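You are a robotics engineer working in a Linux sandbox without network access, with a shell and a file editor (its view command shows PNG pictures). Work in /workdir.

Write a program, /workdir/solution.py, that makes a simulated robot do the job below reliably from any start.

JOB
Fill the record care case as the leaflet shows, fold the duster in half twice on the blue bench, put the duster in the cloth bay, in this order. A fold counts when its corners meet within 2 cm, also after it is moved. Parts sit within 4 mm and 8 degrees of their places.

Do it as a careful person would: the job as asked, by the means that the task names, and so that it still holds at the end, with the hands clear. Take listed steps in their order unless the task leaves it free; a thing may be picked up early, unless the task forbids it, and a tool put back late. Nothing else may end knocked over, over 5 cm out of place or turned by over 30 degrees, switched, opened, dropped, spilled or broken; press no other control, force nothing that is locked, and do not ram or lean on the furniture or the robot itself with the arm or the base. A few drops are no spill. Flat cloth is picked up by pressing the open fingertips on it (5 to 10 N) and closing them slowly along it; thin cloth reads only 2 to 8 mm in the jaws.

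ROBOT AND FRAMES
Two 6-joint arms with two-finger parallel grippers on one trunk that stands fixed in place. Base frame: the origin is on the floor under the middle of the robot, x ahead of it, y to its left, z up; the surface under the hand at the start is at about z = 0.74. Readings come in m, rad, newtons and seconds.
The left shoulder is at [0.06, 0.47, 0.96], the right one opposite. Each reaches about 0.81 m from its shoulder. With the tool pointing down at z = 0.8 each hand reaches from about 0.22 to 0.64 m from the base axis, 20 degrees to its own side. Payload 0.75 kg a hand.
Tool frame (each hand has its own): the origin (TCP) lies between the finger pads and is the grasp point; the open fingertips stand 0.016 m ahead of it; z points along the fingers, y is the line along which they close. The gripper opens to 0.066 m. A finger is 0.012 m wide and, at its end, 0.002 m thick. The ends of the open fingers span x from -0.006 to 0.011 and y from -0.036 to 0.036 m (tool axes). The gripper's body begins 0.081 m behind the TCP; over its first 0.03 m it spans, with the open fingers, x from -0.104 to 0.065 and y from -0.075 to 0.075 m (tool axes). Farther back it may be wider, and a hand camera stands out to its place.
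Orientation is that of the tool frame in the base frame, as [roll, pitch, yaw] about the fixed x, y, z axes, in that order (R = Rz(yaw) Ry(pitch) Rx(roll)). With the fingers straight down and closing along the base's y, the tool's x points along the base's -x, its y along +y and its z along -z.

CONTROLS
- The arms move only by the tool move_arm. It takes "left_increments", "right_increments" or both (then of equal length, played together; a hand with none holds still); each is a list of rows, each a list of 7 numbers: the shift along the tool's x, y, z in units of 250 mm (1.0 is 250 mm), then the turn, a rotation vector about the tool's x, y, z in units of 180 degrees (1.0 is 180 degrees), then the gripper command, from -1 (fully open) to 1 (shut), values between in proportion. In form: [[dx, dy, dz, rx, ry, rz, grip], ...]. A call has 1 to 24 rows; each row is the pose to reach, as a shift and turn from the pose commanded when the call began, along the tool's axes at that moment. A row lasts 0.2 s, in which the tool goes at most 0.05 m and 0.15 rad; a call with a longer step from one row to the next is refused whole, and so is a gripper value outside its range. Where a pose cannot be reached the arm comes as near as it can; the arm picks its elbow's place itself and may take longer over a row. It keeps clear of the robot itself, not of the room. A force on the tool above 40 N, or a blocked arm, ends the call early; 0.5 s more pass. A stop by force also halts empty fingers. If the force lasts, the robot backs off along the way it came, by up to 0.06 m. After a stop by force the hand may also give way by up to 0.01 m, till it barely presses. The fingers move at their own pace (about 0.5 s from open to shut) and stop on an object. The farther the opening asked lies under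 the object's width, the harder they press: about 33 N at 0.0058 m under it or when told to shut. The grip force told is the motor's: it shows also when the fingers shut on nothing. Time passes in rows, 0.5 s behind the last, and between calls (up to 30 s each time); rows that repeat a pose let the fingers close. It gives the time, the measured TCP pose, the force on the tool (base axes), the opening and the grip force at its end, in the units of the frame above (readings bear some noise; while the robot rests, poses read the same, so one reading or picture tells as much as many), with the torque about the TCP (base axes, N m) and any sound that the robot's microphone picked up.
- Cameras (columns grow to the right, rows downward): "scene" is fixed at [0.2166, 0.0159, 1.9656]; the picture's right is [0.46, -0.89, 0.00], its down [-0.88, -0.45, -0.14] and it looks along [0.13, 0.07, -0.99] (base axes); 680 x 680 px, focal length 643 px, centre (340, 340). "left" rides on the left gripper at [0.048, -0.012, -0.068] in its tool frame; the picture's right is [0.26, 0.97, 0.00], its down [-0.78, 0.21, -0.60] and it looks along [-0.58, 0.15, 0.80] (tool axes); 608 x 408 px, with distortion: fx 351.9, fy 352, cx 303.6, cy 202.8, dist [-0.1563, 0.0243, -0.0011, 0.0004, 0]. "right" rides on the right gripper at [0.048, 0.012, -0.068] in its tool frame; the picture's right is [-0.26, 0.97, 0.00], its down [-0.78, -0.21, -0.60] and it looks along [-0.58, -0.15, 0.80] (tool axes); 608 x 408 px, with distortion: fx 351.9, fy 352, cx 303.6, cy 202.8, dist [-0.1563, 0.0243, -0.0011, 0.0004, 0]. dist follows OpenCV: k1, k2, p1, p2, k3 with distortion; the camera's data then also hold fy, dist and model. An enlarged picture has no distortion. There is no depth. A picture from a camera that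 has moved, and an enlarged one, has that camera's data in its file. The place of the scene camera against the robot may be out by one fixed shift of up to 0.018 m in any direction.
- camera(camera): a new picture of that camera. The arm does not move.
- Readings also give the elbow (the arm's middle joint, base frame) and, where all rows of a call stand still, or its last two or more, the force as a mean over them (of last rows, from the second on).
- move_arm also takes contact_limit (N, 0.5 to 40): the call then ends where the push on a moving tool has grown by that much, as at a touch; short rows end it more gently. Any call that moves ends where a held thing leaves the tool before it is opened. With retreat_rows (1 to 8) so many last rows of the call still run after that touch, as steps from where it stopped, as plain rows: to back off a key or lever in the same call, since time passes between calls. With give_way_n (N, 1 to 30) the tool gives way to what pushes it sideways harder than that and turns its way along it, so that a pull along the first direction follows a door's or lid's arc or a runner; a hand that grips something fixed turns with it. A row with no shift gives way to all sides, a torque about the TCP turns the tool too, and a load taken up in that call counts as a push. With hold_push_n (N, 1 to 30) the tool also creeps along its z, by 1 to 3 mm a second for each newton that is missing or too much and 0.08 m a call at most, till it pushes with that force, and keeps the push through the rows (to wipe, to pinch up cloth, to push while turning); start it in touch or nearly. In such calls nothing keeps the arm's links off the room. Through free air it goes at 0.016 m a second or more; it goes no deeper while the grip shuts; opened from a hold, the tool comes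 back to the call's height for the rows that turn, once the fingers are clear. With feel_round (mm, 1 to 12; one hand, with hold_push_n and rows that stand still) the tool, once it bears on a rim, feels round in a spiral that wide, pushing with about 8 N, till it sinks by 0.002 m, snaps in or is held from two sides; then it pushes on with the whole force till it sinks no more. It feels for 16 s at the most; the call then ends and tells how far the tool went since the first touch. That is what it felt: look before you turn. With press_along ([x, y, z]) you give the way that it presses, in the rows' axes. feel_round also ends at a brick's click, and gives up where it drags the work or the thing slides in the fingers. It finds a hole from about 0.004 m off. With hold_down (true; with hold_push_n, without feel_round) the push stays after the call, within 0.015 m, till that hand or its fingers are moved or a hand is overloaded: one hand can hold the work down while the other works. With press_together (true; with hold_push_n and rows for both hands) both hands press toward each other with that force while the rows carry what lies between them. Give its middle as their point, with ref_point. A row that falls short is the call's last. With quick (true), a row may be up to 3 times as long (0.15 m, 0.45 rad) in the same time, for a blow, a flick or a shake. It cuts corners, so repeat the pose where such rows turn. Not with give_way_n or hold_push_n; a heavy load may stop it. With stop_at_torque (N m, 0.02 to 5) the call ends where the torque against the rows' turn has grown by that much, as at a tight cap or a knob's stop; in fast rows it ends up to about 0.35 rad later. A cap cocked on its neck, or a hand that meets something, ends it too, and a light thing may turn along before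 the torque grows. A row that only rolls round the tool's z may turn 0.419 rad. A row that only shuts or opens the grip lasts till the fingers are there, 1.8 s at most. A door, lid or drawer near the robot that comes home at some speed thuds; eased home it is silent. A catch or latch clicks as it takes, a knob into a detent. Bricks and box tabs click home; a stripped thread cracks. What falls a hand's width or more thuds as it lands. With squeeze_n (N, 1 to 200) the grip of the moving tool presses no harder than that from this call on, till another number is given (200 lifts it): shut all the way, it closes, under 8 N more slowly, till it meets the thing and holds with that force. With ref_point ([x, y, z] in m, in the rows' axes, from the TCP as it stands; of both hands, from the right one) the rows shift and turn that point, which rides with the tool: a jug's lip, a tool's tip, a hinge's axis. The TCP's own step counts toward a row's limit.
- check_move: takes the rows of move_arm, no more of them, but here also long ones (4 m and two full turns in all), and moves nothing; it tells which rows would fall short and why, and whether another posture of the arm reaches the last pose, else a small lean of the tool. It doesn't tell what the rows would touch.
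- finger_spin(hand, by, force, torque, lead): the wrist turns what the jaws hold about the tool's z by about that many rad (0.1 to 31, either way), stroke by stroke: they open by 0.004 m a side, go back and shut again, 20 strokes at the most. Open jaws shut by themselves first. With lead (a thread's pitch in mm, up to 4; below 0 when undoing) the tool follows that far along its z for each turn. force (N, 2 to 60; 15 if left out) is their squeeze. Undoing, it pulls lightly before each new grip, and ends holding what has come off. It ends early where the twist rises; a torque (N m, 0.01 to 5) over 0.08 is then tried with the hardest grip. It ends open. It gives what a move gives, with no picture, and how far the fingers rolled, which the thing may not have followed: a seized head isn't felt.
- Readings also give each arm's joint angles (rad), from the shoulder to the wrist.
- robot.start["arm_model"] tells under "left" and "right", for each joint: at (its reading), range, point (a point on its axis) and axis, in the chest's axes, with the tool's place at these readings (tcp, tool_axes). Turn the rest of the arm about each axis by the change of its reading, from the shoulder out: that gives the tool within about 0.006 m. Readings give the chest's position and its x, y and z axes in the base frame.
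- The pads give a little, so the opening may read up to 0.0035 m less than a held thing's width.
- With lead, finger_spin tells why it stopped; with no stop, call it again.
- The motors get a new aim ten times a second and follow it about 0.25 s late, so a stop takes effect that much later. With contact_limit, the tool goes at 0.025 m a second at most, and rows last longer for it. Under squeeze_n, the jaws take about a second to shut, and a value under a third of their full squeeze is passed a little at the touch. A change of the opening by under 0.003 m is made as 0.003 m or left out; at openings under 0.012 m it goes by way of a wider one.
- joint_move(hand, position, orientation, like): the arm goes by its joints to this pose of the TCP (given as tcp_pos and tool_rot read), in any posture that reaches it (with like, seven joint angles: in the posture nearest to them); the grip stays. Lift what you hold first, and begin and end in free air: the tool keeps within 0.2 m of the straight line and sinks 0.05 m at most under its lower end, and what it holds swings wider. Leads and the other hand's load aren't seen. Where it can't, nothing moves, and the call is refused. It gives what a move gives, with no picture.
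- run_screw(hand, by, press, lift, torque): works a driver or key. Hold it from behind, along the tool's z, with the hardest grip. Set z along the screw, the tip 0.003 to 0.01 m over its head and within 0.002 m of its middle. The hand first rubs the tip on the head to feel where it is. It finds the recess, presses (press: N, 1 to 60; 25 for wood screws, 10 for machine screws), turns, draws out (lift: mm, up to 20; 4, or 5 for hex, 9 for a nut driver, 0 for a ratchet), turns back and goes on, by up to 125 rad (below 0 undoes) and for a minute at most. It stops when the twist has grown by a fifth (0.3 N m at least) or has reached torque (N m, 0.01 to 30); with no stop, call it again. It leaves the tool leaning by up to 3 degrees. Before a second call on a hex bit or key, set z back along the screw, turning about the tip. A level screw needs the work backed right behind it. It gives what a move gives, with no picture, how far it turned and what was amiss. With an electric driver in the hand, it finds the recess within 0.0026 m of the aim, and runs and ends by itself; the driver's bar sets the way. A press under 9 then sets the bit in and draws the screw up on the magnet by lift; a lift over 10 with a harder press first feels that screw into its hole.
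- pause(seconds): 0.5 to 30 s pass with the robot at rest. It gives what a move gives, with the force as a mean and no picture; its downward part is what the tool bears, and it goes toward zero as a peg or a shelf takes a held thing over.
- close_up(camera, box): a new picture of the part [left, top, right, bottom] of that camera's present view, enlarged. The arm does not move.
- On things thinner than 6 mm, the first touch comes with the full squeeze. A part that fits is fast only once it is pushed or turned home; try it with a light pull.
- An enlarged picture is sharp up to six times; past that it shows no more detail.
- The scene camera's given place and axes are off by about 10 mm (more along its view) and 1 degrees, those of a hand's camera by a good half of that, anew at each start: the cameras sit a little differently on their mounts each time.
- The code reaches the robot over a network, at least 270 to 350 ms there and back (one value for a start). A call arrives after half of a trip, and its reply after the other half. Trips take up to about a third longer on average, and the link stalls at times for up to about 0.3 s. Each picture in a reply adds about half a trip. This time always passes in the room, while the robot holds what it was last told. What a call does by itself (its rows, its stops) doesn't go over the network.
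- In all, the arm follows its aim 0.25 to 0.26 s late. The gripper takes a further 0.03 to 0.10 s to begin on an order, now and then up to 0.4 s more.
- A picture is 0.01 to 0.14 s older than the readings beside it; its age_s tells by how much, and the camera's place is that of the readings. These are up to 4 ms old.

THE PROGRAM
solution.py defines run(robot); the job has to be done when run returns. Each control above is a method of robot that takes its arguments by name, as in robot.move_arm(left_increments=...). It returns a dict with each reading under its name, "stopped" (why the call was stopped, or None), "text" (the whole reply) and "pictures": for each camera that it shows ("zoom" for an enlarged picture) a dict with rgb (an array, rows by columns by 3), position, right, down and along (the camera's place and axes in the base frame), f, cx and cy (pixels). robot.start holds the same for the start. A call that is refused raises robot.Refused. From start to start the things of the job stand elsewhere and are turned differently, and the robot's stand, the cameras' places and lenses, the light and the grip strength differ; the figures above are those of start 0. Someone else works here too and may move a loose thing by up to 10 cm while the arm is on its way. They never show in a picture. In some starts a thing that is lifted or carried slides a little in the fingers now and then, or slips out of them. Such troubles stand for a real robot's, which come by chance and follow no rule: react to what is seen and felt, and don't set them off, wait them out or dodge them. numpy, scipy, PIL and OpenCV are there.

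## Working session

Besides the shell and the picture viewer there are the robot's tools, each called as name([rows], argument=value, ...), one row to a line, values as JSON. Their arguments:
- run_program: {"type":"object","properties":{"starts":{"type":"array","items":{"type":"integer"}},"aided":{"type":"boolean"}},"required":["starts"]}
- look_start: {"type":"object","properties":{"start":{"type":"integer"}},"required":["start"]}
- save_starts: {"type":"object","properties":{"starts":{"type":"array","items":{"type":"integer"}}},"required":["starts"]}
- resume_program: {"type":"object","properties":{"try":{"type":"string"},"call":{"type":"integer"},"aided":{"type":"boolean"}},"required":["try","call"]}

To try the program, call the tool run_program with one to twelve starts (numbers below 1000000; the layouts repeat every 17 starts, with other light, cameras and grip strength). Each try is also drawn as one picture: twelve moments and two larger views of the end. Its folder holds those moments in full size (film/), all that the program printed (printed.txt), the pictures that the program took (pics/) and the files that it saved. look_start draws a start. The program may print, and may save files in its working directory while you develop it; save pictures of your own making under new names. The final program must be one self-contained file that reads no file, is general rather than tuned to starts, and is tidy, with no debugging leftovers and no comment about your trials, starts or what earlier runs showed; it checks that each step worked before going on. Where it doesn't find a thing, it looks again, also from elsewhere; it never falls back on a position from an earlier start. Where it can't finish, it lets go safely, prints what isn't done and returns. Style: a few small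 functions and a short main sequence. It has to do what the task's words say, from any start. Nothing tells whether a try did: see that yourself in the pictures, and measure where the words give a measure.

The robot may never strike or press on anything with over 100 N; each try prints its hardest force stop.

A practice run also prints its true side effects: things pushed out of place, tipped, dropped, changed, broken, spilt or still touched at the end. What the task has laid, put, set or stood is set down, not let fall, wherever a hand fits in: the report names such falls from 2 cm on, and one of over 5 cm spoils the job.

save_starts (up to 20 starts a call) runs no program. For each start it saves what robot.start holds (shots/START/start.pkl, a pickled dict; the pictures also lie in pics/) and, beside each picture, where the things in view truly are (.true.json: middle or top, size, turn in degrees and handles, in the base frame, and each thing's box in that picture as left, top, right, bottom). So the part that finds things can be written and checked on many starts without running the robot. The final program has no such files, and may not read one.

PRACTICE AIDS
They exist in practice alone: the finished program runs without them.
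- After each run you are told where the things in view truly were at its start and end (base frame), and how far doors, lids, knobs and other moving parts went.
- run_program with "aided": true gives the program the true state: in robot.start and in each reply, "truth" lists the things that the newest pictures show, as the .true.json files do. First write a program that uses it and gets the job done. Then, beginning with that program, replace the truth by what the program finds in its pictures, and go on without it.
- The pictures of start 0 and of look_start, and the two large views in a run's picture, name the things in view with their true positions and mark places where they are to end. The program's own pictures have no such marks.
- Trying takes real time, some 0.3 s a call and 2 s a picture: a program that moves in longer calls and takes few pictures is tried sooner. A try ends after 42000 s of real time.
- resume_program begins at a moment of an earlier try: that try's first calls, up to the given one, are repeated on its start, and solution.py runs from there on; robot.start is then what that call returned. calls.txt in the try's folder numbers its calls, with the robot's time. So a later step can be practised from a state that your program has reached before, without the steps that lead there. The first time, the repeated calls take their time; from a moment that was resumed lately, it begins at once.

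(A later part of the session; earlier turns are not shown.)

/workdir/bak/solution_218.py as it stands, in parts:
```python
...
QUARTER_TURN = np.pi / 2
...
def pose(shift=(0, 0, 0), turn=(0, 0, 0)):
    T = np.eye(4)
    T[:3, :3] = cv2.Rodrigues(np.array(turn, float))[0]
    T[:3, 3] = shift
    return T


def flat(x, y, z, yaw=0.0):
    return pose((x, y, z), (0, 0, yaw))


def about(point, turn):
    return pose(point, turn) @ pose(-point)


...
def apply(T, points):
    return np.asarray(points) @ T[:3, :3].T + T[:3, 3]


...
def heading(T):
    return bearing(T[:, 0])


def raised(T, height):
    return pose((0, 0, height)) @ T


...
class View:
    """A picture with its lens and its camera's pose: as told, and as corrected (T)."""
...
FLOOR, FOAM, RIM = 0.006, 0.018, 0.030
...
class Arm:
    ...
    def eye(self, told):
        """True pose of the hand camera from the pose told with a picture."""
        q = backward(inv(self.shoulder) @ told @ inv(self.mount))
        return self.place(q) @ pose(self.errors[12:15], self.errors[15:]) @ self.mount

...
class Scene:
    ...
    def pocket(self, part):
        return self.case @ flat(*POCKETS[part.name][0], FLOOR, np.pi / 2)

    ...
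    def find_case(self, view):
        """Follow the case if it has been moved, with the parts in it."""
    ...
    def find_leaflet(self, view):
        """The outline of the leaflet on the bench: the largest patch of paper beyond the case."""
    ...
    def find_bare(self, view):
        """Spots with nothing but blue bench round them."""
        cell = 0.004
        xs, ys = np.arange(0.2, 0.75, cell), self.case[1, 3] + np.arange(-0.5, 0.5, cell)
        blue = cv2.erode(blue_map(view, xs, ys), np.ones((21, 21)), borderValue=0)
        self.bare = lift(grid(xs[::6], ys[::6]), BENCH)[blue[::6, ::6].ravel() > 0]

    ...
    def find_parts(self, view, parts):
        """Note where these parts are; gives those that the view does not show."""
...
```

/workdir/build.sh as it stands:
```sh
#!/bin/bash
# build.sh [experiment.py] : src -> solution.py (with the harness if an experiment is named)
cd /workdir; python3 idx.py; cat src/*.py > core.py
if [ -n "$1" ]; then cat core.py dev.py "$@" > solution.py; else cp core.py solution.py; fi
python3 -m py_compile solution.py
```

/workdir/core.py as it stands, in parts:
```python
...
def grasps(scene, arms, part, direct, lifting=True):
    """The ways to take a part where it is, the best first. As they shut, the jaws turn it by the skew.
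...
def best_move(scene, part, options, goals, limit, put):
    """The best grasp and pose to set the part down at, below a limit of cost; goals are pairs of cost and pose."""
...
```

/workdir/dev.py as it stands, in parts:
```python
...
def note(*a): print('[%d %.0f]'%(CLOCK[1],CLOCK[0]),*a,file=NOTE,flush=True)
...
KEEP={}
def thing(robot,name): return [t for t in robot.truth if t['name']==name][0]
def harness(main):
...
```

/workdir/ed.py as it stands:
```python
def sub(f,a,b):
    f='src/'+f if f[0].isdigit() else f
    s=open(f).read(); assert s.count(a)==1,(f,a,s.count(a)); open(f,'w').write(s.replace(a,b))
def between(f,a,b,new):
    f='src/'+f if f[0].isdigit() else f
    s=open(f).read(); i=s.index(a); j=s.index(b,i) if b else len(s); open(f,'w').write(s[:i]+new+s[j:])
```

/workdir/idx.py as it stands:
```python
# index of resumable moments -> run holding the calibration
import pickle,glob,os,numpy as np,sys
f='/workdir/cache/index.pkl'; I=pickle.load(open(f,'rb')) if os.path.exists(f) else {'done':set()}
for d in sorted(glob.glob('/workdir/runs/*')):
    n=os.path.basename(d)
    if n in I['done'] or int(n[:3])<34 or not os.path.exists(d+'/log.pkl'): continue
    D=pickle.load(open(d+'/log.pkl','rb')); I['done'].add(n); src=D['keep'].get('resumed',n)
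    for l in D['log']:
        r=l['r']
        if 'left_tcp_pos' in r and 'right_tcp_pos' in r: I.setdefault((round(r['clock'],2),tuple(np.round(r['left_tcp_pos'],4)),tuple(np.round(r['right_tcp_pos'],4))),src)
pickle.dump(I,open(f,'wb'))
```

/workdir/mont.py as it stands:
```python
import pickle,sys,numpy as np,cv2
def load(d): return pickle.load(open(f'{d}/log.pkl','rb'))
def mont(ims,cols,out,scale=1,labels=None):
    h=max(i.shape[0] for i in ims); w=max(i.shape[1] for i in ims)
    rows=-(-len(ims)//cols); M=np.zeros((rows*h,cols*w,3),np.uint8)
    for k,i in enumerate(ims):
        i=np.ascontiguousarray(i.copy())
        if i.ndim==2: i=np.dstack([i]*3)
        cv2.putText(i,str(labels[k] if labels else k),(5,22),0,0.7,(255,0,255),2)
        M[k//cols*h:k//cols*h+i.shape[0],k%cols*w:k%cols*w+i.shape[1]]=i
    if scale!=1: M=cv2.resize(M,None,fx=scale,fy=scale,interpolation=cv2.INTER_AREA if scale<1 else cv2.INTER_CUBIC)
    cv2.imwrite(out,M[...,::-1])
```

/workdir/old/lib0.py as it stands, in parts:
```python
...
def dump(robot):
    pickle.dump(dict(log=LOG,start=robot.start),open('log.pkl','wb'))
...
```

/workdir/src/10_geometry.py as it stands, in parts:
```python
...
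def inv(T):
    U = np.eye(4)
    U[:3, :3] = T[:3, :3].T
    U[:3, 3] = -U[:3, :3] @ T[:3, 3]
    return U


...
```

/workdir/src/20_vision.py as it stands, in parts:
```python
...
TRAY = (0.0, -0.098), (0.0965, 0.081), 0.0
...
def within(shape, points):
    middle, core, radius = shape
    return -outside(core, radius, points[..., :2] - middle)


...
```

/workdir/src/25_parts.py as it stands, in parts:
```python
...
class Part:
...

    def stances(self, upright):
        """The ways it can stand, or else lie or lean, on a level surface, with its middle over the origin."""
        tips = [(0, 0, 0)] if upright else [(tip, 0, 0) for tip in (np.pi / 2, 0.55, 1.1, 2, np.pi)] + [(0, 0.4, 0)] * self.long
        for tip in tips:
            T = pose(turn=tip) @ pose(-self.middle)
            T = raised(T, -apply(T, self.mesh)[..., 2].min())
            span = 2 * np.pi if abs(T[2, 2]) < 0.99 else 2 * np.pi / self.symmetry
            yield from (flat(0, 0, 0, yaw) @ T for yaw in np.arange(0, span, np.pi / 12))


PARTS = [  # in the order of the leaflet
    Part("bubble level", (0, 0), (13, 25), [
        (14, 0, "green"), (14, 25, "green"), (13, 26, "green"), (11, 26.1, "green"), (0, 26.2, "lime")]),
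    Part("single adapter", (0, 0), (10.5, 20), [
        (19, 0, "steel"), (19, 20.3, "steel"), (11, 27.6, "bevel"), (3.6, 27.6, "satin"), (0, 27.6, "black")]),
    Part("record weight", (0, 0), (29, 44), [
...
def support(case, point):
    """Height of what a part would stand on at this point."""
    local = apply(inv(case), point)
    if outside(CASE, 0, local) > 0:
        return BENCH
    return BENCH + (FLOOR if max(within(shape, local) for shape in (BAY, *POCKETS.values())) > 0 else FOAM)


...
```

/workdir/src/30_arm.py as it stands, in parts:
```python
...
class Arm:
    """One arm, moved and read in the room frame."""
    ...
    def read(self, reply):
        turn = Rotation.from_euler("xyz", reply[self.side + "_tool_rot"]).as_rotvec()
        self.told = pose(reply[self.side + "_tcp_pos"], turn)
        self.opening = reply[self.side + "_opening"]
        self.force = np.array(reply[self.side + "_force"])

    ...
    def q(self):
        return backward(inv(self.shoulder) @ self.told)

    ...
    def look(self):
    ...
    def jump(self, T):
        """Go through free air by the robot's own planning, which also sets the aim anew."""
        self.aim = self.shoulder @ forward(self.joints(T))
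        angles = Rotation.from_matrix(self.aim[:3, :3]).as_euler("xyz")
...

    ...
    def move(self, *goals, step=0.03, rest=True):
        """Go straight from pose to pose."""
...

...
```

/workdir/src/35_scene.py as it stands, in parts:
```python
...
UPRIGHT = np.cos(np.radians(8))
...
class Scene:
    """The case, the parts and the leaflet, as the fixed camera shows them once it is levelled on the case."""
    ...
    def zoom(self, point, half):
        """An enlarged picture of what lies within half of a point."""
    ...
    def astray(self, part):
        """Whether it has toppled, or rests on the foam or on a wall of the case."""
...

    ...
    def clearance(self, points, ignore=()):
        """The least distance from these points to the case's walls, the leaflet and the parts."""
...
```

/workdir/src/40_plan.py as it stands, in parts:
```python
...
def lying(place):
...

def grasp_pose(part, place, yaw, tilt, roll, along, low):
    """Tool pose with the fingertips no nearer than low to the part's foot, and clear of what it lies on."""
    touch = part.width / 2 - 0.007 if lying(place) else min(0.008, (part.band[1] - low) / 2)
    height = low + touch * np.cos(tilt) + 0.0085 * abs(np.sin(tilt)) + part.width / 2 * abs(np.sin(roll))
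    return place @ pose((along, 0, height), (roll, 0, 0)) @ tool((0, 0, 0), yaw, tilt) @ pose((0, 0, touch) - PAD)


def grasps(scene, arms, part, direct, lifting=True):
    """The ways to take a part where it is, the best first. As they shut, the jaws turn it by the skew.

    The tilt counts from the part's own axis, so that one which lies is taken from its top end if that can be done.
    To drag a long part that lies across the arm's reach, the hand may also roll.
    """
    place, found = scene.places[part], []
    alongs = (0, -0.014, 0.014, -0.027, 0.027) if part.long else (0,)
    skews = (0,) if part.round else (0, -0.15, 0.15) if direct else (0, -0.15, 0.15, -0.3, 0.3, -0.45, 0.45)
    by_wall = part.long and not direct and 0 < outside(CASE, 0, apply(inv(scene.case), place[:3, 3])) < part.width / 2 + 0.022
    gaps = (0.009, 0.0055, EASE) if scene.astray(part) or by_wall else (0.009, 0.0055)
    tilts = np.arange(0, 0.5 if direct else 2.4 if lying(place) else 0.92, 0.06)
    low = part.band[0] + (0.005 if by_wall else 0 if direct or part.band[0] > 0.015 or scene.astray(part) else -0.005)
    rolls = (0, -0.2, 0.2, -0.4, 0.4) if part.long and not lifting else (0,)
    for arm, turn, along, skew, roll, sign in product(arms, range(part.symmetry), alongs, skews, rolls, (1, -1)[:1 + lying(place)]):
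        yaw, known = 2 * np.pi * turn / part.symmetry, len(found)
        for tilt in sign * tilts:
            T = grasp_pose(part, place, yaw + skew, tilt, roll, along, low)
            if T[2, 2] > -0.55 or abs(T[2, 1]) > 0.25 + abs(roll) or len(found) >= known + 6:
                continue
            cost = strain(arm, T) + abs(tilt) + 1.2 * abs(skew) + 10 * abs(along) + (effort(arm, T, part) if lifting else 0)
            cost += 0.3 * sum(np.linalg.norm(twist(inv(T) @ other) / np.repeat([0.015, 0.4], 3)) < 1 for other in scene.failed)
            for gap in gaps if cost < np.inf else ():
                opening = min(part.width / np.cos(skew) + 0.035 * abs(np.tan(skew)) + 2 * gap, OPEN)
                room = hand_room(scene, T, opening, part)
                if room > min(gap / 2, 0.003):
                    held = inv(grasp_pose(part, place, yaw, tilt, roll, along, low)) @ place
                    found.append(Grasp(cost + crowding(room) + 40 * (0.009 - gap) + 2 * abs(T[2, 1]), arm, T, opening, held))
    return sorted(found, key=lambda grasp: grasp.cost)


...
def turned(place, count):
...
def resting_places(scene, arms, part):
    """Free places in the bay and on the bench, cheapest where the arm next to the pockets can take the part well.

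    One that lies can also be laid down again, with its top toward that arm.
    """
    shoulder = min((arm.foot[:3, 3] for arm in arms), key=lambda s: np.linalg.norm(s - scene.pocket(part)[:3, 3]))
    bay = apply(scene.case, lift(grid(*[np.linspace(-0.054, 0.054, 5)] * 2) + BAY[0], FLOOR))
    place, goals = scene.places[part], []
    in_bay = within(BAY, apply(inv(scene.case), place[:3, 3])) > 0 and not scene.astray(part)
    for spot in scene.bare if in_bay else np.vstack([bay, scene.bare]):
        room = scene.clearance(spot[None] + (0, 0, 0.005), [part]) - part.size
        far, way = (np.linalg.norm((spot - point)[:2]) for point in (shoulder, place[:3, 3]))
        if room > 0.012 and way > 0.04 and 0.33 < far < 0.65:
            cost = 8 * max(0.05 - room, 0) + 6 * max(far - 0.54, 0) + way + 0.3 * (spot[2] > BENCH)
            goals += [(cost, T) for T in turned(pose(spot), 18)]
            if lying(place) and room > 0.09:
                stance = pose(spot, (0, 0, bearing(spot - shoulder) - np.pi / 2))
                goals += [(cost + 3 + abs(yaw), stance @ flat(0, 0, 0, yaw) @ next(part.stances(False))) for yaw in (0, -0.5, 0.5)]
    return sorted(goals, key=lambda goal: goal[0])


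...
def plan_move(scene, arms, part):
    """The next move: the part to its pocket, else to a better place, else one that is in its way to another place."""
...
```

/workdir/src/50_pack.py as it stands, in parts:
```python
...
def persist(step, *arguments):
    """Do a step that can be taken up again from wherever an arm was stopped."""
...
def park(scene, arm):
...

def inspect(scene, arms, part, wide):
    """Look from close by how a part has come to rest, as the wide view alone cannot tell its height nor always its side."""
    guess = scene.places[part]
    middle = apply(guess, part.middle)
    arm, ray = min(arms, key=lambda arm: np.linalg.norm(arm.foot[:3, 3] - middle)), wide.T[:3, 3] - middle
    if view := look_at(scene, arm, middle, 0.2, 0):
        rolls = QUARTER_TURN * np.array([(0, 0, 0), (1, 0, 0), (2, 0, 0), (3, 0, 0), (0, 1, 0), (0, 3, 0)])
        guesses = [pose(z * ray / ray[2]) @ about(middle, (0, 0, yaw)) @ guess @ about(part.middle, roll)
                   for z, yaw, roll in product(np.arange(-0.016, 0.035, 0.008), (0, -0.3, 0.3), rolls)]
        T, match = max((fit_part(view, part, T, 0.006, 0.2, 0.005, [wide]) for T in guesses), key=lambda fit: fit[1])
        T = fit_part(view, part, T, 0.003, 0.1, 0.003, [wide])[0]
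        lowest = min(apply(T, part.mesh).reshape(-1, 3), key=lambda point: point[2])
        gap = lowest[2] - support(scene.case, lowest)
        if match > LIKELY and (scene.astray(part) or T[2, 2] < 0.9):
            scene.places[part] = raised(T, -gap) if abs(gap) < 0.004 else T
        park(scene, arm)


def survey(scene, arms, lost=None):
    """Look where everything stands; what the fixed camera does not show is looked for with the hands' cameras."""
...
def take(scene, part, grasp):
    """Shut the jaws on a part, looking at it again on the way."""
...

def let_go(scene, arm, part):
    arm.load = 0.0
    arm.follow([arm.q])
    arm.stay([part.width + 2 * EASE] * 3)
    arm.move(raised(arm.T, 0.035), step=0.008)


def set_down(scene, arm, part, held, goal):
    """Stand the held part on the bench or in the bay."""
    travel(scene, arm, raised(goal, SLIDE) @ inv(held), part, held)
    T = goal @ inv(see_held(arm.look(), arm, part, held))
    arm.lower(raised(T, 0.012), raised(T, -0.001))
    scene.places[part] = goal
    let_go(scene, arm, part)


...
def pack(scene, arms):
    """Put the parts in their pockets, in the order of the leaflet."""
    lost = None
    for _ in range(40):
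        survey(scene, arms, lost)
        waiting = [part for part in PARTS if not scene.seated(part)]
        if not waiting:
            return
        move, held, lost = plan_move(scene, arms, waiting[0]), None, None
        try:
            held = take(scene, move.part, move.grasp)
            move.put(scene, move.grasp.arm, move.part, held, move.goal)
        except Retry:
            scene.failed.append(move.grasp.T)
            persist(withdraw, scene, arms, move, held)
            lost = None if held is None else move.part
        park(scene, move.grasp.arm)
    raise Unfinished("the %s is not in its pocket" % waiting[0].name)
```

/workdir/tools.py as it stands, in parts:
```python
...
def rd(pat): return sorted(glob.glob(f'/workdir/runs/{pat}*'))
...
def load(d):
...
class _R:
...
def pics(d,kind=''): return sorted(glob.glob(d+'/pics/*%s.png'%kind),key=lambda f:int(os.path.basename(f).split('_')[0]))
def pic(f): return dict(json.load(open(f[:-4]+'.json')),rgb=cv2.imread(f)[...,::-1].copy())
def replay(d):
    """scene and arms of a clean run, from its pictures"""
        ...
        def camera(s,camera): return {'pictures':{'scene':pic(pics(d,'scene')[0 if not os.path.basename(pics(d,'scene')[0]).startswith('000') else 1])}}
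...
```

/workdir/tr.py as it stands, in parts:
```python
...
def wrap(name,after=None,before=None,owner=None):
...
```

View /workdir/v/a.png

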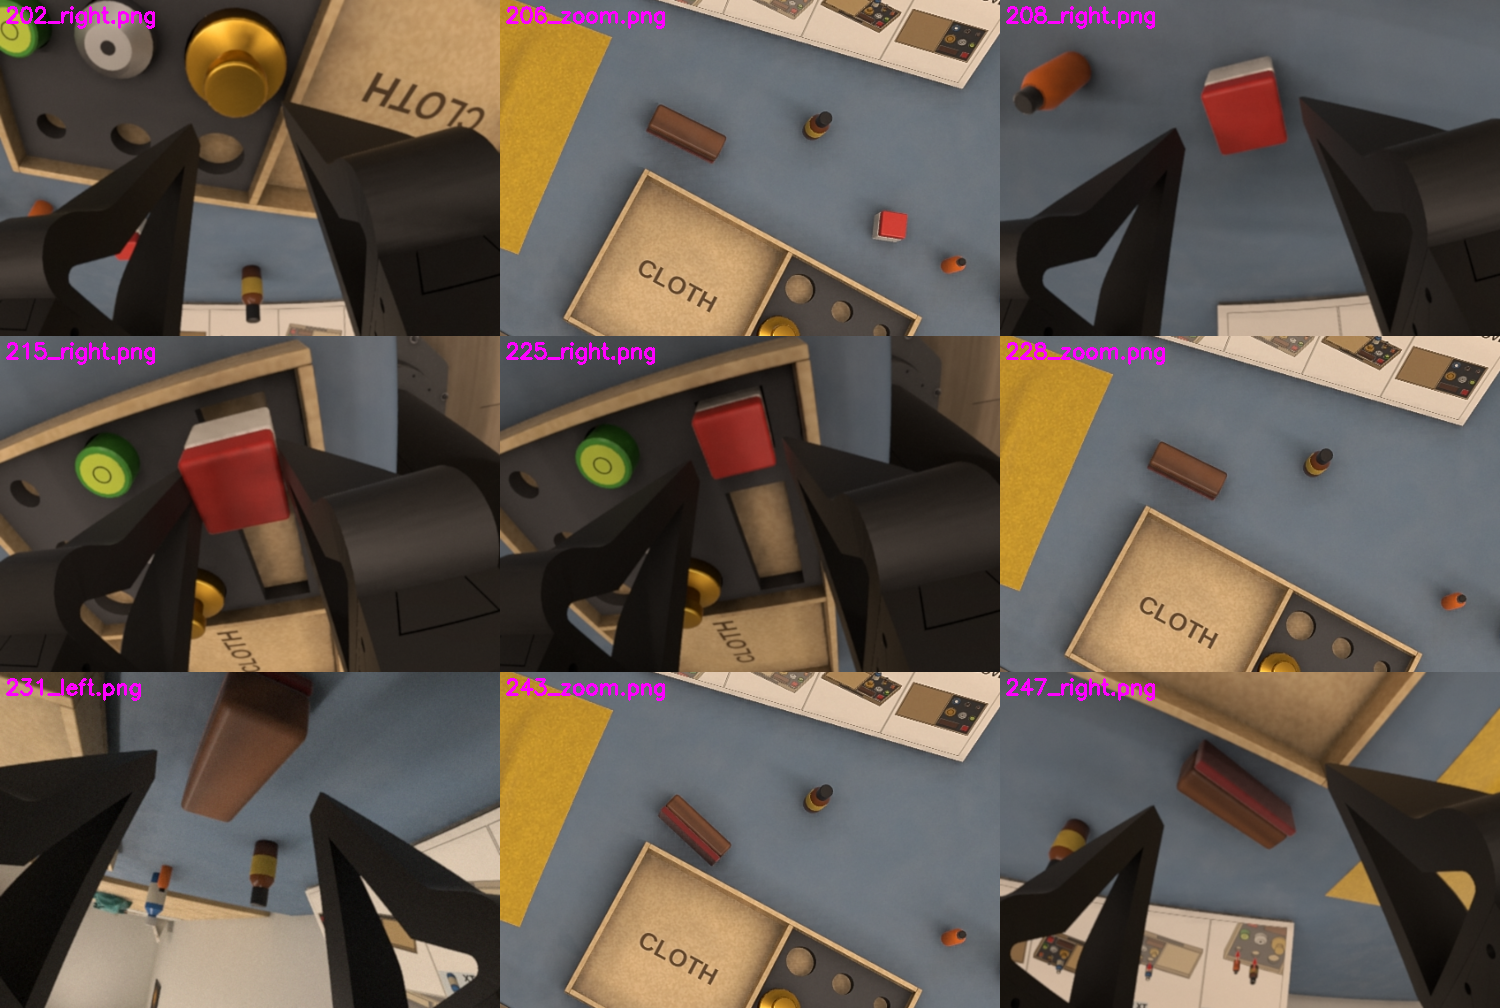

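```bash
cd /workdir; python3 - <<'E'
from ed import *
f='src/40_plan.py'
sub(f,'''def grasp_pose(''','''def heel(part, place):
    """By how many quarter turns a long part has rolled over about its length."""
    return round(np.arctan2(place[2, 1], place[2, 2]) / QUARTER_TURN) if part.long and abs(place[2, 0]) < 0.7 else 0


def grasp_pose(''')
sub(f,'''    place, found = scene.places[part], []
    alongs''','''    over, found = heel(part, scene.places[part]), []
    place = scene.places[part] @ about(part.middle, (-over * QUARTER_TURN, 0, 0))
    alongs''')
sub(f,'''    To drag a long part that''','''    A long one that has rolled over is taken as if it stood.
    To drag a long part that''')
sub(f,'(0.005 if by_wall else','(0.005 if by_wall or over else')
sub(f,'along, low)) @ place\n','along, low)) @ scene.places[part]\n')
sub(f,'''    One that lies can also be laid down again, with its top toward that arm.
''','''    One that lies can also be laid down again, with its top toward that arm.
    A long one that has rolled over is set on an edge, past its balance, or else moved as it lies.
''')
sub(f,'''    in_bay = within''','''    over = heel(part, place)
    rolls = [(0, over * QUARTER_TURN - 0.92 * np.sign(over)), (2, over * QUARTER_TURN)] if over else [(0, 0)]
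    stances = [(extra, T @ part.tipped((roll, 0, 0))) for extra, roll in rolls for T in turned(np.eye(4), 18)]
    in_bay = within''')
sub(f,'''            goals += [(cost, T) for T in turned(pose(spot), 18)]
            if lying(place) and room''','''            goals += [(cost + extra, pose(spot) @ T) for extra, T in stances]
            if lying(place) and not over and room''')
f='src/25_parts.py'
sub(f,'''    def stances(self, upright):
        """The ways it can stand, or else lie or lean, on a level surface, with its middle over the origin."""
''','''    def tipped(self, turn):
        """Its pose when turned so on a level surface, with its middle over the origin."""
        T = pose(turn=turn) @ pose(-self.middle)
        return raised(T, -apply(T, self.mesh)[..., 2].min())

    def stances(self, upright):
        """The ways it can stand, or else lie or lean."""
''')
sub(f,'''            T = pose(turn=tip) @ pose(-self.middle)
            T = raised(T, -apply(T, self.mesh)[..., 2].min())
''','''            T = self.tipped(tip)
''')
E
./build.sh; cat > t99.py <<'E'
from tools import *
import time,core
d=rd('219_start291')[0]; f='cache/r291.pkl'
if not os.path.exists(f):
    S,A=replay(d); V=View(pic(pics(d,'zoom')[-1])); V.T=S.whole.T; S.latest=V; S.find_case(V); S.find_leaflet(V); S.find_bare(V)
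    for p in PARTS[:4]: S.places[p]=S.pocket(p)
    print(S.find_parts(V,PARTS)); S.robot=None
    for a in A: a.robot=None
    S.places={p.name:T for p,T in S.places.items()}; pickle.dump((S,A),open(f,'wb'))
S,A=pickle.load(open(f,'rb')); S.places={p:S.places[p.name] for p in PARTS}; P=PARTS[4]
def go():
    out=[]
    for k in range(5):
        t=time.time()
        try: m=plan_move(S,A,P)
        except Unfinished as e: out.append(str(e)); break
        out.append('%s%s %s c%.1f heel %d to %s roll %.0f %.0fs'%('' if m.part is P else m.part.name+' ',m.put.__name__,m.grasp.arm.side[0],m.cost,heel(P,S.places[P]),m.goal[:2,3].round(2),np.degrees(np.arccos(m.goal[2,2].clip(-1,1))),time.time()-t))
        if m.put is insert: break
        S.places[m.part]=flat(*apply(m.goal,P.middle)[:2],support(S.case,m.goal[:3,3]),heading(m.goal))@P.tipped((heel(P,m.goal)*np.pi/2,0,0)) if m.part is P else m.goal
    return ' | '.join(out)
print(S.places[P].round(3)); keep=dict(S.places); print(go())
def job(a):
    S.places=dict(keep); S.places[P]=S.case@flat(*a[:4])@P.tipped((a[4],0,0)); return '%s %s'%(a,go())
from multiprocessing import Pool
with Pool(4) as p: print('\n'.join(p.map(job,[(0,0.08,FLOOR,0.3,1.57),(0,0.08,FLOOR,1.5,-1.57),(0.16,0.1,0,0.2,1.57),(0.16,0.1,0,1.6,-1.57),(0.16,0.1,0,1.0,3.14),(0.15,-0.08,0,1.4,1.57)])))
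E
timeout 560 python3 t99.py; sed -n '/def resumed/,/^def /p' dev.py
```

```text
def resumed(robot,pat):
    """arms and scene of an earlier try"""
    import glob
    D=pickle.load(open(sorted(glob.glob('/workdir/runs/%s*'%pat))[0]+'/log.pkl','rb')); now=robot.start
    robot.start={**D['start'],**now,'pictures':{s:robot.camera(camera=s)['pictures'][s] for s in ('left','right')}}; arms=[Arm(robot,s) for s in ('left','right')]
    for a in arms: a.bench=KEEP[a.side+'_bench']=D['keep'].get(a.side+'_bench'); a.errors=KEEP[a.side]=D['keep'].get(a.side,np.zeros(18)); a.grip=0 if now[a.side+'_gripper_force']>5 else min(a.opening,OPEN)
    S=Scene.__new__(Scene); S.robot=robot; S.places={}; S.failed=[]; S.case=KEEP['case']=D['keep']['case']; v=D['views'][0]
    S.whole=View(dict(v['meta'],rgb=np.zeros((680,680,3),np.uint8))); VIEWS.pop(); S.whole.T=v['T']; KEEP['resumed']=pat; S.edge=S.case[0,3]-0.148
    for a in arms:
        last=[l for l in D['log'] if l['r'].get('clock')==now['clock']]
        a.aim=a.shoulder@forward(a.lead(a.q,0))
    return S,*arms
Traceback (most recent call last):
  File "/workdir/t99.py", line 5, in <module>
    S,A=replay(d); V=View(pic(pics(d,'zoom')[-1])); V.T=S.whole.T; S.latest=V; S.find_case(V); S.find_leaflet(V); S.find_bare(V)
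        ~~~~~~^^^
  File "/workdir/tools.py", line 64, in replay
    class R:
    ...<2 lines>...
        def close_up(s,camera,box): return {'pictures':{'zoom':pic(pics(d,'zoom')[0])}}
  File "/workdir/tools.py", line 65, in R
    start=pickle.load(open('/workdir/shots/%s/start.pkl'%d.split('start')[1].split('_')[0],'rb'))
                      ~~~~^^^^^^^^^^^^^^^^^^^^^^^^^^^^^^^^^^^^^^^^^^^^^^^^^^^^^^^^^^^^^^^^^^^^^^
FileNotFoundError: [Errno 2] No such file or directory: '/workdir/shots/291/start.pkl'
```

save_starts(starts=[291])

```text
shots/291: start.pkl, pics/000_scene.true.json, pics/000_right.true.json, pics/000_left.true.json
```

```bash
cd /workdir && OMP_NUM_THREADS=1 timeout 400 python3 t99.py 2>&1 | tail -20
```

```text
[]
[[ 0.272 -0.962  0.     0.55 ]
 [ 0.962  0.272 -0.    -0.03 ]
 [ 0.     0.     1.     0.74 ]
 [ 0.     0.     0.     1.   ]]
insert r c1.8 heel 0 to [ 0.34 -0.24] roll 0 1s
(0, 0.08, 0.006, 0.3, 1.57) set_down r c0.6 heel 1 to [ 0.42 -0.45] roll 37 4s | insert r c0.5 heel 0 to [ 0.34 -0.24] roll 0 1s
(0, 0.08, 0.006, 1.5, -1.57) set_down r c0.6 heel -1 to [ 0.4  -0.45] roll 37 4s | insert r c0.5 heel 0 to [ 0.34 -0.24] roll 0 1s
(0.16, 0.1, 0, 0.2, 1.57) set_down r c1.7 heel 1 to [ 0.4 -0.1] roll 37 25s | insert r c0.4 heel 0 to [ 0.34 -0.24] roll 0 0s
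(0.16, 0.1, 0, 1.6, -1.57) set_down r c2.2 heel -1 to [ 0.38 -0.09] roll 37 28s | insert r c0.4 heel 0 to [ 0.34 -0.24] roll 0 0s
(0.16, 0.1, 0, 1.0, 3.14) set_down r c1.7 heel 2 to [ 0.42 -0.1 ] roll 127 22s | set_down r c0.6 heel 1 to [ 0.42 -0.45] roll 37 2s | insert r c0.5 heel 0 to [ 0.34 -0.24] roll 0 0s
(0.15, -0.08, 0, 1.4, 1.57) set_down r c0.5 heel 1 to [ 0.42 -0.45] roll 37 4s | insert r c0.5 heel 0 to [ 0.34 -0.24] roll 0 1s
```

```bash
cd /workdir && python3 - <<'E'
from ed import *
f='src/50_pack.py'
sub(f,'''def let_go(scene, arm, part):
''','''def let_go(arm, part):
    """Open the jaws a little and take the hand up, or out along its fingers where one of them is under the part."""
''')
sub(f,'''    arm.move(raised(arm.T, 0.035), step=0.008)
''','''    arm.move(raised(arm.T, 0.035) if abs(arm.T[2, 1]) < 0.6 else arm.T @ pose((0, 0, -0.05)), step=0.008)
''')
s=open(f).read().replace('let_go(scene, arm, part)','let_go(arm, part)'); open(f,'w').write(s)
sub(f,'''move.part, held, move.goal)
''','''move.part, held, move.goal)
            lost = None if move.goal[2, 2] > UPRIGHT else move.part
''')
from tools import *
S,A=pickle.load(open('cache/r291.pkl','rb')); st=pickle.load(open('shots/291/start.pkl','rb')); st.pop('pictures')
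pickle.dump(dict(start=st,arms={a.side:(a.errors,a.bench,a.mount) for a in A},case=S.case,T=S.whole.T,edge=S.edge),open('cache/k291.pkl','wb'))
E
grep -n "let_go" src/*.py dev.py tr.py | cut -c1-90; cat > e95.py <<'E'
P=PARTS[4]
def true(S,label):
    S.zoom(S.places[P][:3,3],0.12); t=thing(S.robot,P.name); note('BRUSH',label,t['centre'],{k:v for k,v in t.items() if 'turn' in k or 'tilt' in k or 'size' in k})
wrap('let_go',before=lambda a,p: (a.look(),true(SS[0],'before'),note('  tool',a.T[2,:3].round(2),'q',a.q.round(2),'F',a.force)))
SS=[]
def do(S,arms,m):
    held=None
    try: held=take(S,m.part,m.grasp); m.put(S,m.grasp.arm,m.part,held,m.goal)
    except Retry: S.failed.append(m.grasp.T); persist(withdraw,S,arms,m,held)
    park(S,m.grasp.arm); true(S,'after'); survey(S,arms,P)
def main(robot):
    K=pickle.load(open('/workdir/cache/k291.pkl','rb'))
    robot.start={**K['start'],**robot.start,'pictures':{s:robot.camera(camera=s)['pictures'][s] for s in ('left','right')}}; arms=[Arm(robot,s) for s in ('left','right')]
    for a in arms: a.errors,a.bench,a.mount=K['arms'][a.side]; KEEP[a.side]=a.errors; a.jump(a.place(a.parking))
    S=Scene.__new__(Scene); SS.append(S); S.robot=robot; S.failed=[]; S.case=KEEP['case']=K['case']; S.edge=K['edge']
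    S.whole=View(robot.camera(camera='scene')['pictures']['scene']); S.whole.T=K['T']; S.places={p:S.pocket(p) for p in PARTS[:4]}
    survey(S,arms,P)
    for spot,roll in TESTS:
        for _ in range(3):
            if not heel(P,S.places[P]): break
            do(S,arms,plan_move(S,arms,P))
        if spot is None: break
        goals=[(0,T@P.tipped((roll,0,0))) for T in turned(S.case@pose(spot),24)]
        m=best_move(S,P,grasps(S,arms,P,True),goals,np.inf,set_down); note('TOPPLE',m.cost)
        if m.grasp: do(S,arms,m)
    do(S,arms,plan_move(S,arms,P))
TESTS=[((0.03,-0.28,0),1.0),(None,0)]
run=harness(main)
E
./build.sh tr.py e95.py
```

```text
src/50_pack.py:147:def let_go(arm, part):
src/50_pack.py:161:    let_go(arm, part)
src/50_pack.py:171:    let_go(arm, part)
src/50_pack.py:213:            let_go(arm, part)
src/50_pack.py:235:    let_go(arm, part)
```

resume_program(try="219_start291", call=202, aided=true)

```text
start 291: the program ran to its end; ended at 673 s after 66 calls; force stops 0; side effects: none; picture: runs/221_start291/film.png
truly, at the start (base frame, m): wash bottle middle [0.595, -0.103, 0.788], turned -98.0 degrees; stylus fluid bottle middle [0.651, -0.127, 0.771], turned -69.0 degrees; stylus brush middle [0.581, -0.349, 0.761], turned -61.0 degrees; record weight middle [0.64, -0.028, 0.762], turned -97.0 degrees; single adapter middle [0.561, -0.18, 0.754], turned -74.0 degrees; bubble level middle [0.638, -0.187, 0.753], turned -108.0 degrees; record brush middle [0.568, 0.007, 0.755], turned -88.0 degrees; spare stylus pod middle [0.586, -0.261, 0.756], turned -70.0 degrees; duster middle [0.47, 0.271, 0.742], its own corners [[0.301, 0.39, 0.741], [0.341, 0.115, 0.741], [0.637, 0.146, 0.741], [0.594, 0.439,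 0.741]], 98% lying open; blue bench top [0.625, 0.1, 0.74], turned -90.0 degrees; cloth bay top [0.4, -0.071, 0.746], turned -90.0 degrees; record care case middle [0.4, -0.155, 0.755], turned -90.0 degrees
truly, at the end (base frame, m): wash bottle middle [0.582, -0.436, 0.788], turned -157.0 degrees; stylus fluid bottle middle [0.651, -0.127, 0.771], turned -69.0 degrees; stylus brush middle [0.581, -0.349, 0.761], turned -61.0 degrees; record weight middle [0.401, -0.203, 0.768], turned -96.0 degrees; single adapter middle [0.4, -0.263, 0.76], turned -11.0 degrees; bubble level middle [0.4, -0.312, 0.759], turned 145.0 degrees; record brush middle [0.334, -0.225, 0.761], turned -90.0 degrees; spare stylus pod middle [0.334, -0.308, 0.762], turned 1.0 degrees; duster middle [0.47, 0.271, 0.742], its own corners [[0.301, 0.39, 0.741], [0.341, 0.115, 0.741], [0.637, 0.146, 0.741], [0.594, 0.439, 0.741]], 98% lying open; blue bench top [0.625, 0.1, 0.74], turned -90.0 degrees; cloth bay top [0.4, -0.071, 0.746], turned -90.0 degrees
```

```bash
cd /workdir; grep -vE "SURVEY|  move|  lower" runs/220*/notes.txt | cut -c1-190 | head -50
```

```text
grep: runs/220*/notes.txt: No such file or directory
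```

```bash
cd /workdir && grep -vE "SURVEY|  move|  lower" runs/221*/notes.txt | cut -c1-190 | head -50; python3 - <<'E'
from tools import *
fs=[f for f in pics('/workdir/runs/221_start291') if 'zoom' not in f and 'scene' not in f][-10:][:6]
mont([cv2.resize(cv2.imread(f)[...,::-1],(400,268)) for f in fs],3,'v/a.png',labels=[os.path.basename(f) for f in fs],scale=1)
E
```

```text
[12 525] INSPECT rb [550.8 -30.2 756.5] (89.0, -16.0) m 1.64 was [549.8 -30.  754.8] (0.0, -57.0) true [550.5 -30.6 756. ]
[12 525] PLAN rb set_down right cost 2.34 tilt 24.2 at [536.5 -26.2] to [395.3 -80.9 755.3] q [ 68.  44. 102. -82.  51.  62.]
[15 549]  see_part [-0.2  0.4  0.6] m 1.55 TRUE-ERR [0.8, 0.2, 1.0]
[18 557]   jaws 0 29.1
[21 566]  held [0.2 0.1 0.7] tilt 38.7 m 1.29 open 0.0291 TRUE-ERR [0.9, -0.3, 0.9] prior [0.8, 0.0, 0.4]
[24 569] BRUSH before [0.4, -0.07, 0.768] {'size': [0.092, 0.032, 0.03], 'tilt': 37}
[24 569]   tool [-0.28 -0.8  -0.53] q [ 1.19  0.75  1.82 -1.54  0.89  1.18] F [ 1.   0.9 -0.4]
[26 573]   jaws 38.0 37.4
[31 586] BRUSH after [0.388, -0.064, 0.761] {'size': [0.092, 0.032, 0.03], 'tilt': 0}
[38 608] INSPECT rb [390.9 -79.  760.8] (0.0, 171.0) m 1.67 was [390.9 -79.  760.8] (0.0, 171.0) true [390.7 -78.3 761. ]
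[38 608] TOPPLE inf
[38 608] PLAN rb insert right cost 0.41 tilt 0.0 at [390.9 -79. ] to [ 335.6 -238.9  746. ] q [ 41.  25. 117.   2.  38. -50.]
[41 616]  see_part [0.3 0.5 0.1] m 1.77 TRUE-ERR [-0.2, -0.2, -0.1]
[44 624]   jaws 0 30.9
[46 629]  held [ 0.5 -1.  -0.9] tilt 1.6 m 1.41 open 0.0309 TRUE-ERR [0.9, -0.3, 0.6] prior [1.5, -0.0, 1.5]
[46 629]  case [0. 0. 0.] tilt 0.0 share 0.92
[49 638] SINK True
[51 638] BRUSH before [0.334, -0.225, 0.762] {'size': [0.092, 0.032, 0.03], 'tilt': 2}
[51 638]   tool [-0.03  0.02 -1.  ] q [ 0.7   0.43  2.03  0.09  0.68 -0.93] F [1.8 0.1 1.3]
[53 642]   jaws 38.0 38.0
[55 644]  case [0.2 0.7 0. ] tilt 0.0 share 0.99
[55 644] SEATED rb True m 1.72 [0.1 0.2 0.2] perch 1.55 [-0.7  2.6  1.5] 1.9
[59 653] BRUSH after [0.334, -0.225, 0.761] {'size': [0.092, 0.032, 0.03], 'tilt': 0}
[66 672] INSPECT rb [ 335.6 -238.9  760.8] (0.0, -95.0) m 1.44 was [ 335.6 -238.9  760.8] (0.0, -95.0) true [ 335.6 -238.9  761. ]
[66 672] cpu 31.046695533
```

View /workdir/v/a.png

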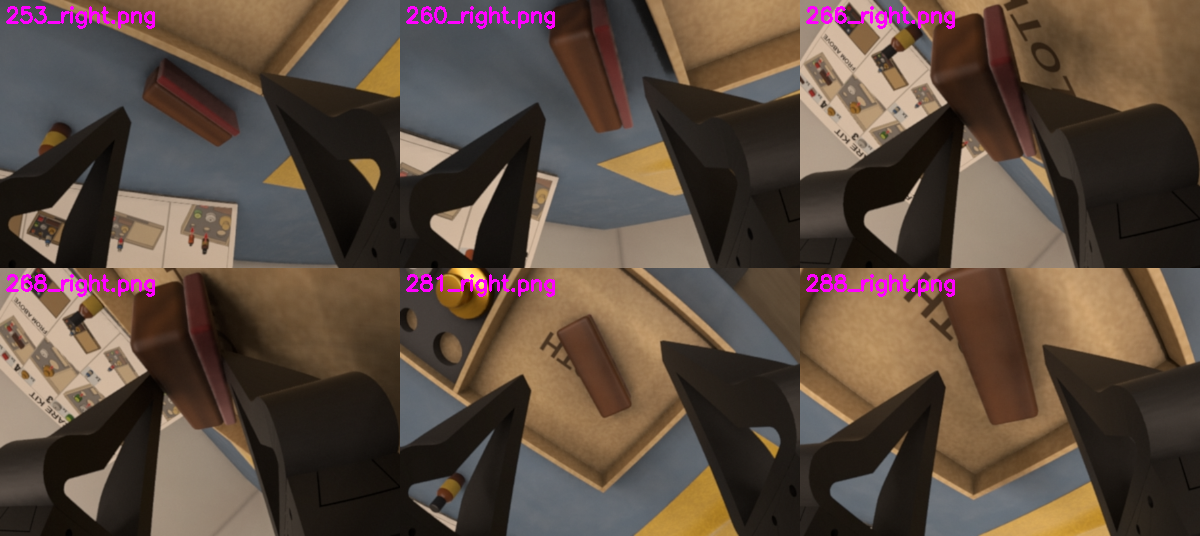

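```bash
cd /workdir; python3 - <<'E'
from ed import *
sub('e95.py',"TESTS=[((0.03,-0.28,0),1.0),(None,0)]","TESTS=[((0,0.09,FLOOR),0.98),((-0.02,-0.31,0),-0.98),((0,0.07,FLOOR),-0.98),(None,0)]")
sub('e95.py',"m=best_move(S,P,grasps(S,arms,P,True),goals,np.inf,set_down);","P.band[0]+=0.007; m=best_move(S,P,grasps(S,arms,P,True),goals,np.inf,set_down); P.band[0]-=0.007;")
E
./build.sh tr.py e95.py
```

```text
(no output)
```

resume_program(try="219_start291", call=202, aided=true)

```text
start 291: the program ran to its end; ended at 671 s after 63 calls; force stops 0; side effects: none; picture: runs/222_start291/film.png
truly, at the start (base frame, m): wash bottle middle [0.595, -0.103, 0.788], turned -98.0 degrees; stylus fluid bottle middle [0.651, -0.127, 0.771], turned -69.0 degrees; stylus brush middle [0.581, -0.349, 0.761], turned -61.0 degrees; record weight middle [0.64, -0.028, 0.762], turned -97.0 degrees; single adapter middle [0.561, -0.18, 0.754], turned -74.0 degrees; bubble level middle [0.638, -0.187, 0.753], turned -108.0 degrees; record brush middle [0.568, 0.007, 0.755], turned -88.0 degrees; spare stylus pod middle [0.586, -0.261, 0.756], turned -70.0 degrees; duster middle [0.47, 0.271, 0.742], its own corners [[0.301, 0.39, 0.741], [0.341, 0.115, 0.741], [0.637, 0.146, 0.741], [0.594, 0.439, 0.741]], 98% lying open; blue bench top [0.625, 0.1, 0.74], turned -90.0 degrees; cloth bay top [0.4, -0.071, 0.746], turned -90.0 degrees; record care case middle [0.4, -0.155, 0.755], turned -90.0 degrees
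truly, at the end (base frame, m): wash bottle middle [0.582, -0.436, 0.788], turned -157.0 degrees; stylus fluid bottle middle [0.557, -0.267, 0.771], turned -128.0 degrees; stylus brush middle [0.581, -0.349, 0.761], turned -61.0 degrees; record weight middle [0.401, -0.203, 0.768], turned -96.0 degrees; single adapter middle [0.4, -0.263, 0.76], turned -11.0 degrees; bubble level middle [0.4, -0.312, 0.759], turned 145.0 degrees; record brush middle [0.389, -0.065, 0.761], turned -116.0 degrees; spare stylus pod middle [0.335, -0.308, 0.762], turned 1.0 degrees; duster middle [0.47, 0.271, 0.742], its own corners [[0.301, 0.39, 0.741], [0.341, 0.115, 0.741], [0.637, 0.146, 0.741], [0.594, 0.439, 0.741]], 98% lying open; blue bench top [0.625, 0.1, 0.74], turned -90.0 degrees; cloth bay top [0.4, -0.071, 0.746], turned -90.0 degrees
```

```bash
cd /workdir; grep -E "PLAN|TOPPLE|BRUSH|REPLY|RETRY|Error|Unfin|tool" runs/222*/notes.txt | sed "s/{'size.*'tilt'://" | cut -c1-130 | head -40
```

```text
[12 525] PLAN rb set_down right cost 2.34 tilt 24.2 at [536.6 -26.2] to [395.3 -80.9 755.3] q [ 68.  44. 102. -82.  51.  62.]
[24 569] BRUSH before [0.399, -0.07, 0.768]  37}
[24 569]   tool [-0.24 -0.81 -0.54] q [ 1.21  0.76  1.77 -1.44  0.92  1.08] F [ 1.5  0.9 -0.6]
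[31 586] BRUSH after [0.389, -0.065, 0.761]  0}
[38 607] TOPPLE inf
[38 607] TOPPLE inf
[38 607] TOPPLE inf
[38 607] PLAN sfb set_down right cost 1.02 tilt 30.9 at [ 654.1 -144.3] to [ 560.  -285.4  740. ] q [ 31.  43.  87. -40.  42.  89.
[49 635] BRUSH before [0.389, -0.065, 0.761]  0}
[49 635]   tool [-0.5   0.01 -0.87] q [ 0.54  0.74  1.53 -0.66  0.71  1.53] F [ 4.2  3.5 -0.7]
[56 650] BRUSH after [0.389, -0.065, 0.761]  0}
```

```bash
cd /workdir && grep -E "INSPECT|SURVEY" runs/222*/notes.txt | cut -c1-200 | head; cat > t100.py <<'E'
from tools import *
S,A=pickle.load(open('cache/r291.pkl','rb')); P=PARTS[4]
for r in ('221','222'):
    D=load(rd(r)[0]); ks=sorted(D['keep']['places']); S.case,pl=D['keep']['places'][ks[1]]; S.places={p:pl[p.name] for p in PARTS}
    print(S.places[P].round(3)[:3].tolist(),heel(P,S.places[P]),S.astray(P)); g=grasps(S,A,P,True); print(len(g),[round(x.cost,2) for x in g[:3]])
E
python3 t100.py
```

```text
[12 525] INSPECT rb [550.8 -30.2 756.5] (89.0, -16.0) m 1.65 was [549.8 -30.  754.8] (0.0, -57.0) true [550.5 -30.6 756. ]
[12 525] SURVEY [('bl', [0.0, -0.0]), ('sa', [0.0, 0.0]), ('rw', [0.0, 0.0]), ('ssp', [0.0, 0.0])] case [ 402.4 -169.4] -0.5
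[38 607] INSPECT rb [392.1 -79.4 765. ] (17.0, 152.0) m 1.64 was [394.5 -80.8 767.1] (37.0, -27.0) true [391.9 -79.3 761. ]
[38 607] SURVEY [('bl', [0.0, 0.0]), ('sa', [0.0, 0.0]), ('rw', [0.0, 0.0]), ('ssp', [0.0, 0.0]), ('rb', [157.8, -59.1])] case [ 402.3 -169.4] -0.4
[63 671] INSPECT rb [390.5 -78.5 774.3] (15.0, 154.0) m 1.68 was [391.2 -79.3 765. ] (17.0, 152.0) true [391.9 -79.3 761. ]
[63 671] SURVEY [('bl', [0.0, -0.0]), ('sa', [0.0, 0.0]), ('rw', [0.0, 0.0]), ('ssp', [0.0, 0.0]), ('rb', [159.1, -57.0])] case [ 402.3 -169.4] -0.4
[[0.455, -0.891, -0.0, 0.391], [0.891, 0.455, 0.0, -0.079], [0.0, -0.0, 1.0, 0.746]] 0 False
200 [np.float64(0.0), np.float64(0.06), np.float64(0.12)]
[[0.45, -0.853, -0.265, 0.396], [0.893, 0.428, 0.14, -0.082], [-0.006, -0.3, 0.954, 0.751]] 0 True
0 []
```

```bash
cd /workdir; python3 - <<'E'
from ed import *
f='src/50_pack.py'
sub(f,'''def inspect(''','''def at_rest(scene, part, T):
    """The pose T, but with a long part flat on its nearest side where there is nothing for it to lean on."""
    middle = apply(T, part.middle)
    if not part.long or abs(T[2, 0]) > 0.7 or within(TRAY, apply(inv(scene.case), middle)) > 0:
        return T
    rest = flat(*middle[:2], support(scene.case, middle), heading(T)) @ part.tipped((heel(part, T) * QUARTER_TURN, 0, 0))
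    return rest if scene.clearance(apply(rest, part.mesh).reshape(-1, 3), [part]) > 0.003 else T


def inspect(''')
sub(f,"scene.places[part] = raised(T, -gap) if abs(gap) < 0.004 else T","scene.places[part] = at_rest(scene, part, raised(T, -gap) if abs(gap) < 0.004 else T)")
sub(f,'''raised(T, -0.001))
    scene.places[part] = goal
''','''raised(T, -0.001))
    scene.places[part] = at_rest(scene, part, goal)
''')
E
./build.sh tr.py e95.py
```

```text
(no output)
```

resume_program(try="219_start291", call=202, aided=true)

```text
start 291: the program ran to its end; ended at 946 s after 171 calls; force stops 0; side effects: none; picture: runs/223_start291/film.png
truly, at the start (base frame, m): wash bottle middle [0.595, -0.103, 0.788], turned -98.0 degrees; stylus fluid bottle middle [0.651, -0.127, 0.771], turned -69.0 degrees; stylus brush middle [0.581, -0.349, 0.761], turned -61.0 degrees; record weight middle [0.64, -0.028, 0.762], turned -97.0 degrees; single adapter middle [0.561, -0.18, 0.754], turned -74.0 degrees; bubble level middle [0.638, -0.187, 0.753], turned -108.0 degrees; record brush middle [0.568, 0.007, 0.755], turned -88.0 degrees; spare stylus pod middle [0.586, -0.261, 0.756], turned -70.0 degrees; duster middle [0.47, 0.271, 0.742], its own corners [[0.301, 0.39, 0.741], [0.341, 0.115, 0.741], [0.637, 0.146, 0.741], [0.594, 0.439, 0.741]], 98% lying open; blue bench top [0.625, 0.1, 0.74], turned -90.0 degrees; cloth bay top [0.4, -0.071, 0.746], turned -90.0 degrees; record care case middle [0.4, -0.155, 0.755], turned -90.0 degrees
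truly, at the end (base frame, m): wash bottle middle [0.585, -0.435, 0.788], turned -156.0 degrees; stylus fluid bottle middle [0.651, -0.127, 0.771], turned -69.0 degrees; stylus brush middle [0.581, -0.349, 0.761], turned -61.0 degrees; record weight middle [0.401, -0.203, 0.768], turned -96.0 degrees; single adapter middle [0.4, -0.263, 0.76], turned -11.0 degrees; bubble level middle [0.4, -0.312, 0.759], turned 145.0 degrees; record brush middle [0.334, -0.224, 0.761], turned 90.0 degrees; spare stylus pod middle [0.334, -0.308, 0.762], turned 1.0 degrees; duster middle [0.47, 0.271, 0.742], its own corners [[0.301, 0.39, 0.741], [0.341, 0.115, 0.741], [0.637, 0.146, 0.741], [0.594, 0.439, 0.741]], 98% lying open; blue bench top [0.625, 0.1, 0.74], turned -90.0 degrees; cloth bay top [0.4, -0.071, 0.746], turned -90.0 degrees
```

```bash
cd /workdir; grep -E "PLAN|TOPPLE|BRUSH|REPLY|RETRY|Error|Unfin|INSPECT" runs/223*/notes.txt | sed "s/{'size.*'tilt'://; s/ was .*) true/ true/" | cut -c1-120 | head -50
```

```text
[12 525] INSPECT rb [550.8 -30.1 756.2] (90.0, -16.0) m 1.65 true [550.5 -30.6 756. ]
[12 525] PLAN rb set_down right cost 2.32 tilt 24.1 at [536.5 -26.1] to [395.3 -80.9 755.3] q [ 68.  44. 102. -82.  51. 
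[24 570] BRUSH before [0.4, -0.069, 0.768]  37}
[31 586] BRUSH after [0.388, -0.063, 0.761]  0}
[38 607] INSPECT rb [395.8 -79.9 760.8] (0.0, -127.0) m 1.70 true [390.7 -77.3 761. ]
[38 607] TOPPLE 1.1097984317930834
[51 641] BRUSH before [0.399, -0.064, 0.768]  56}
[59 665] BRUSH after [0.386, -0.067, 0.762]  90}
[66 687] INSPECT rb [389.4 -81.5 762.2] (90.0, -166.0) m 1.59 true [388.6 -81.3 762. ]
[66 687] PLAN rb set_down right cost 0.64 tilt 0.0 at [403.7 -77.8] to [ 400.8 -454.9  749.3] q [ -0.  54.  78.  11. 101
[78 717] BRUSH before [0.395, -0.44, 0.762]  38}
[84 730] BRUSH after [0.408, -0.442, 0.755]  0}
[89 745] INSPECT rb [ 407.8 -457.4  754.8] (0.0, -174.0) m 1.57 true [ 408.2 -456.4  755. ]
[89 745] TOPPLE inf
[89 745] TOPPLE 1.0094832246909966
[100 772] BRUSH before [0.399, -0.084, 0.768]  55}
[107 788] BRUSH after [0.385, -0.081, 0.762]  90}
[114 810] INSPECT rb [388.5 -95.5 762.2] (90.0, 166.0) m 1.60 true [387.5 -95.3 762. ]
[114 810] PLAN rb set_down right cost 0.61 tilt 0.0 at [402.8 -99. ] to [ 400.8 -454.9  749.3] q [ -0.  54.  78.  11. 10
[126 839] BRUSH before [0.395, -0.439, 0.762]  38}
[133 855] BRUSH after [0.408, -0.441, 0.755]  0}
[138 870] INSPECT rb [ 408.2 -456.4  754.8] (0.0, -167.0) m 1.56 true [ 408.2 -455.4  755. ]
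[138 870] PLAN rb insert right cost 0.45 tilt 0.0 at [ 408.2 -456.4] to [ 335.6 -238.9  746. ] q [ 41.  25. 117.   2.  3
[156 911] BRUSH before [0.334, -0.224, 0.762]  1}
[164 926] BRUSH after [0.334, -0.224, 0.761]  0}
[171 946] INSPECT rb [ 335.6 -238.8  760.8] (0.0, -99.0) m 1.51 true [ 335.6 -237.8  761. ]
```

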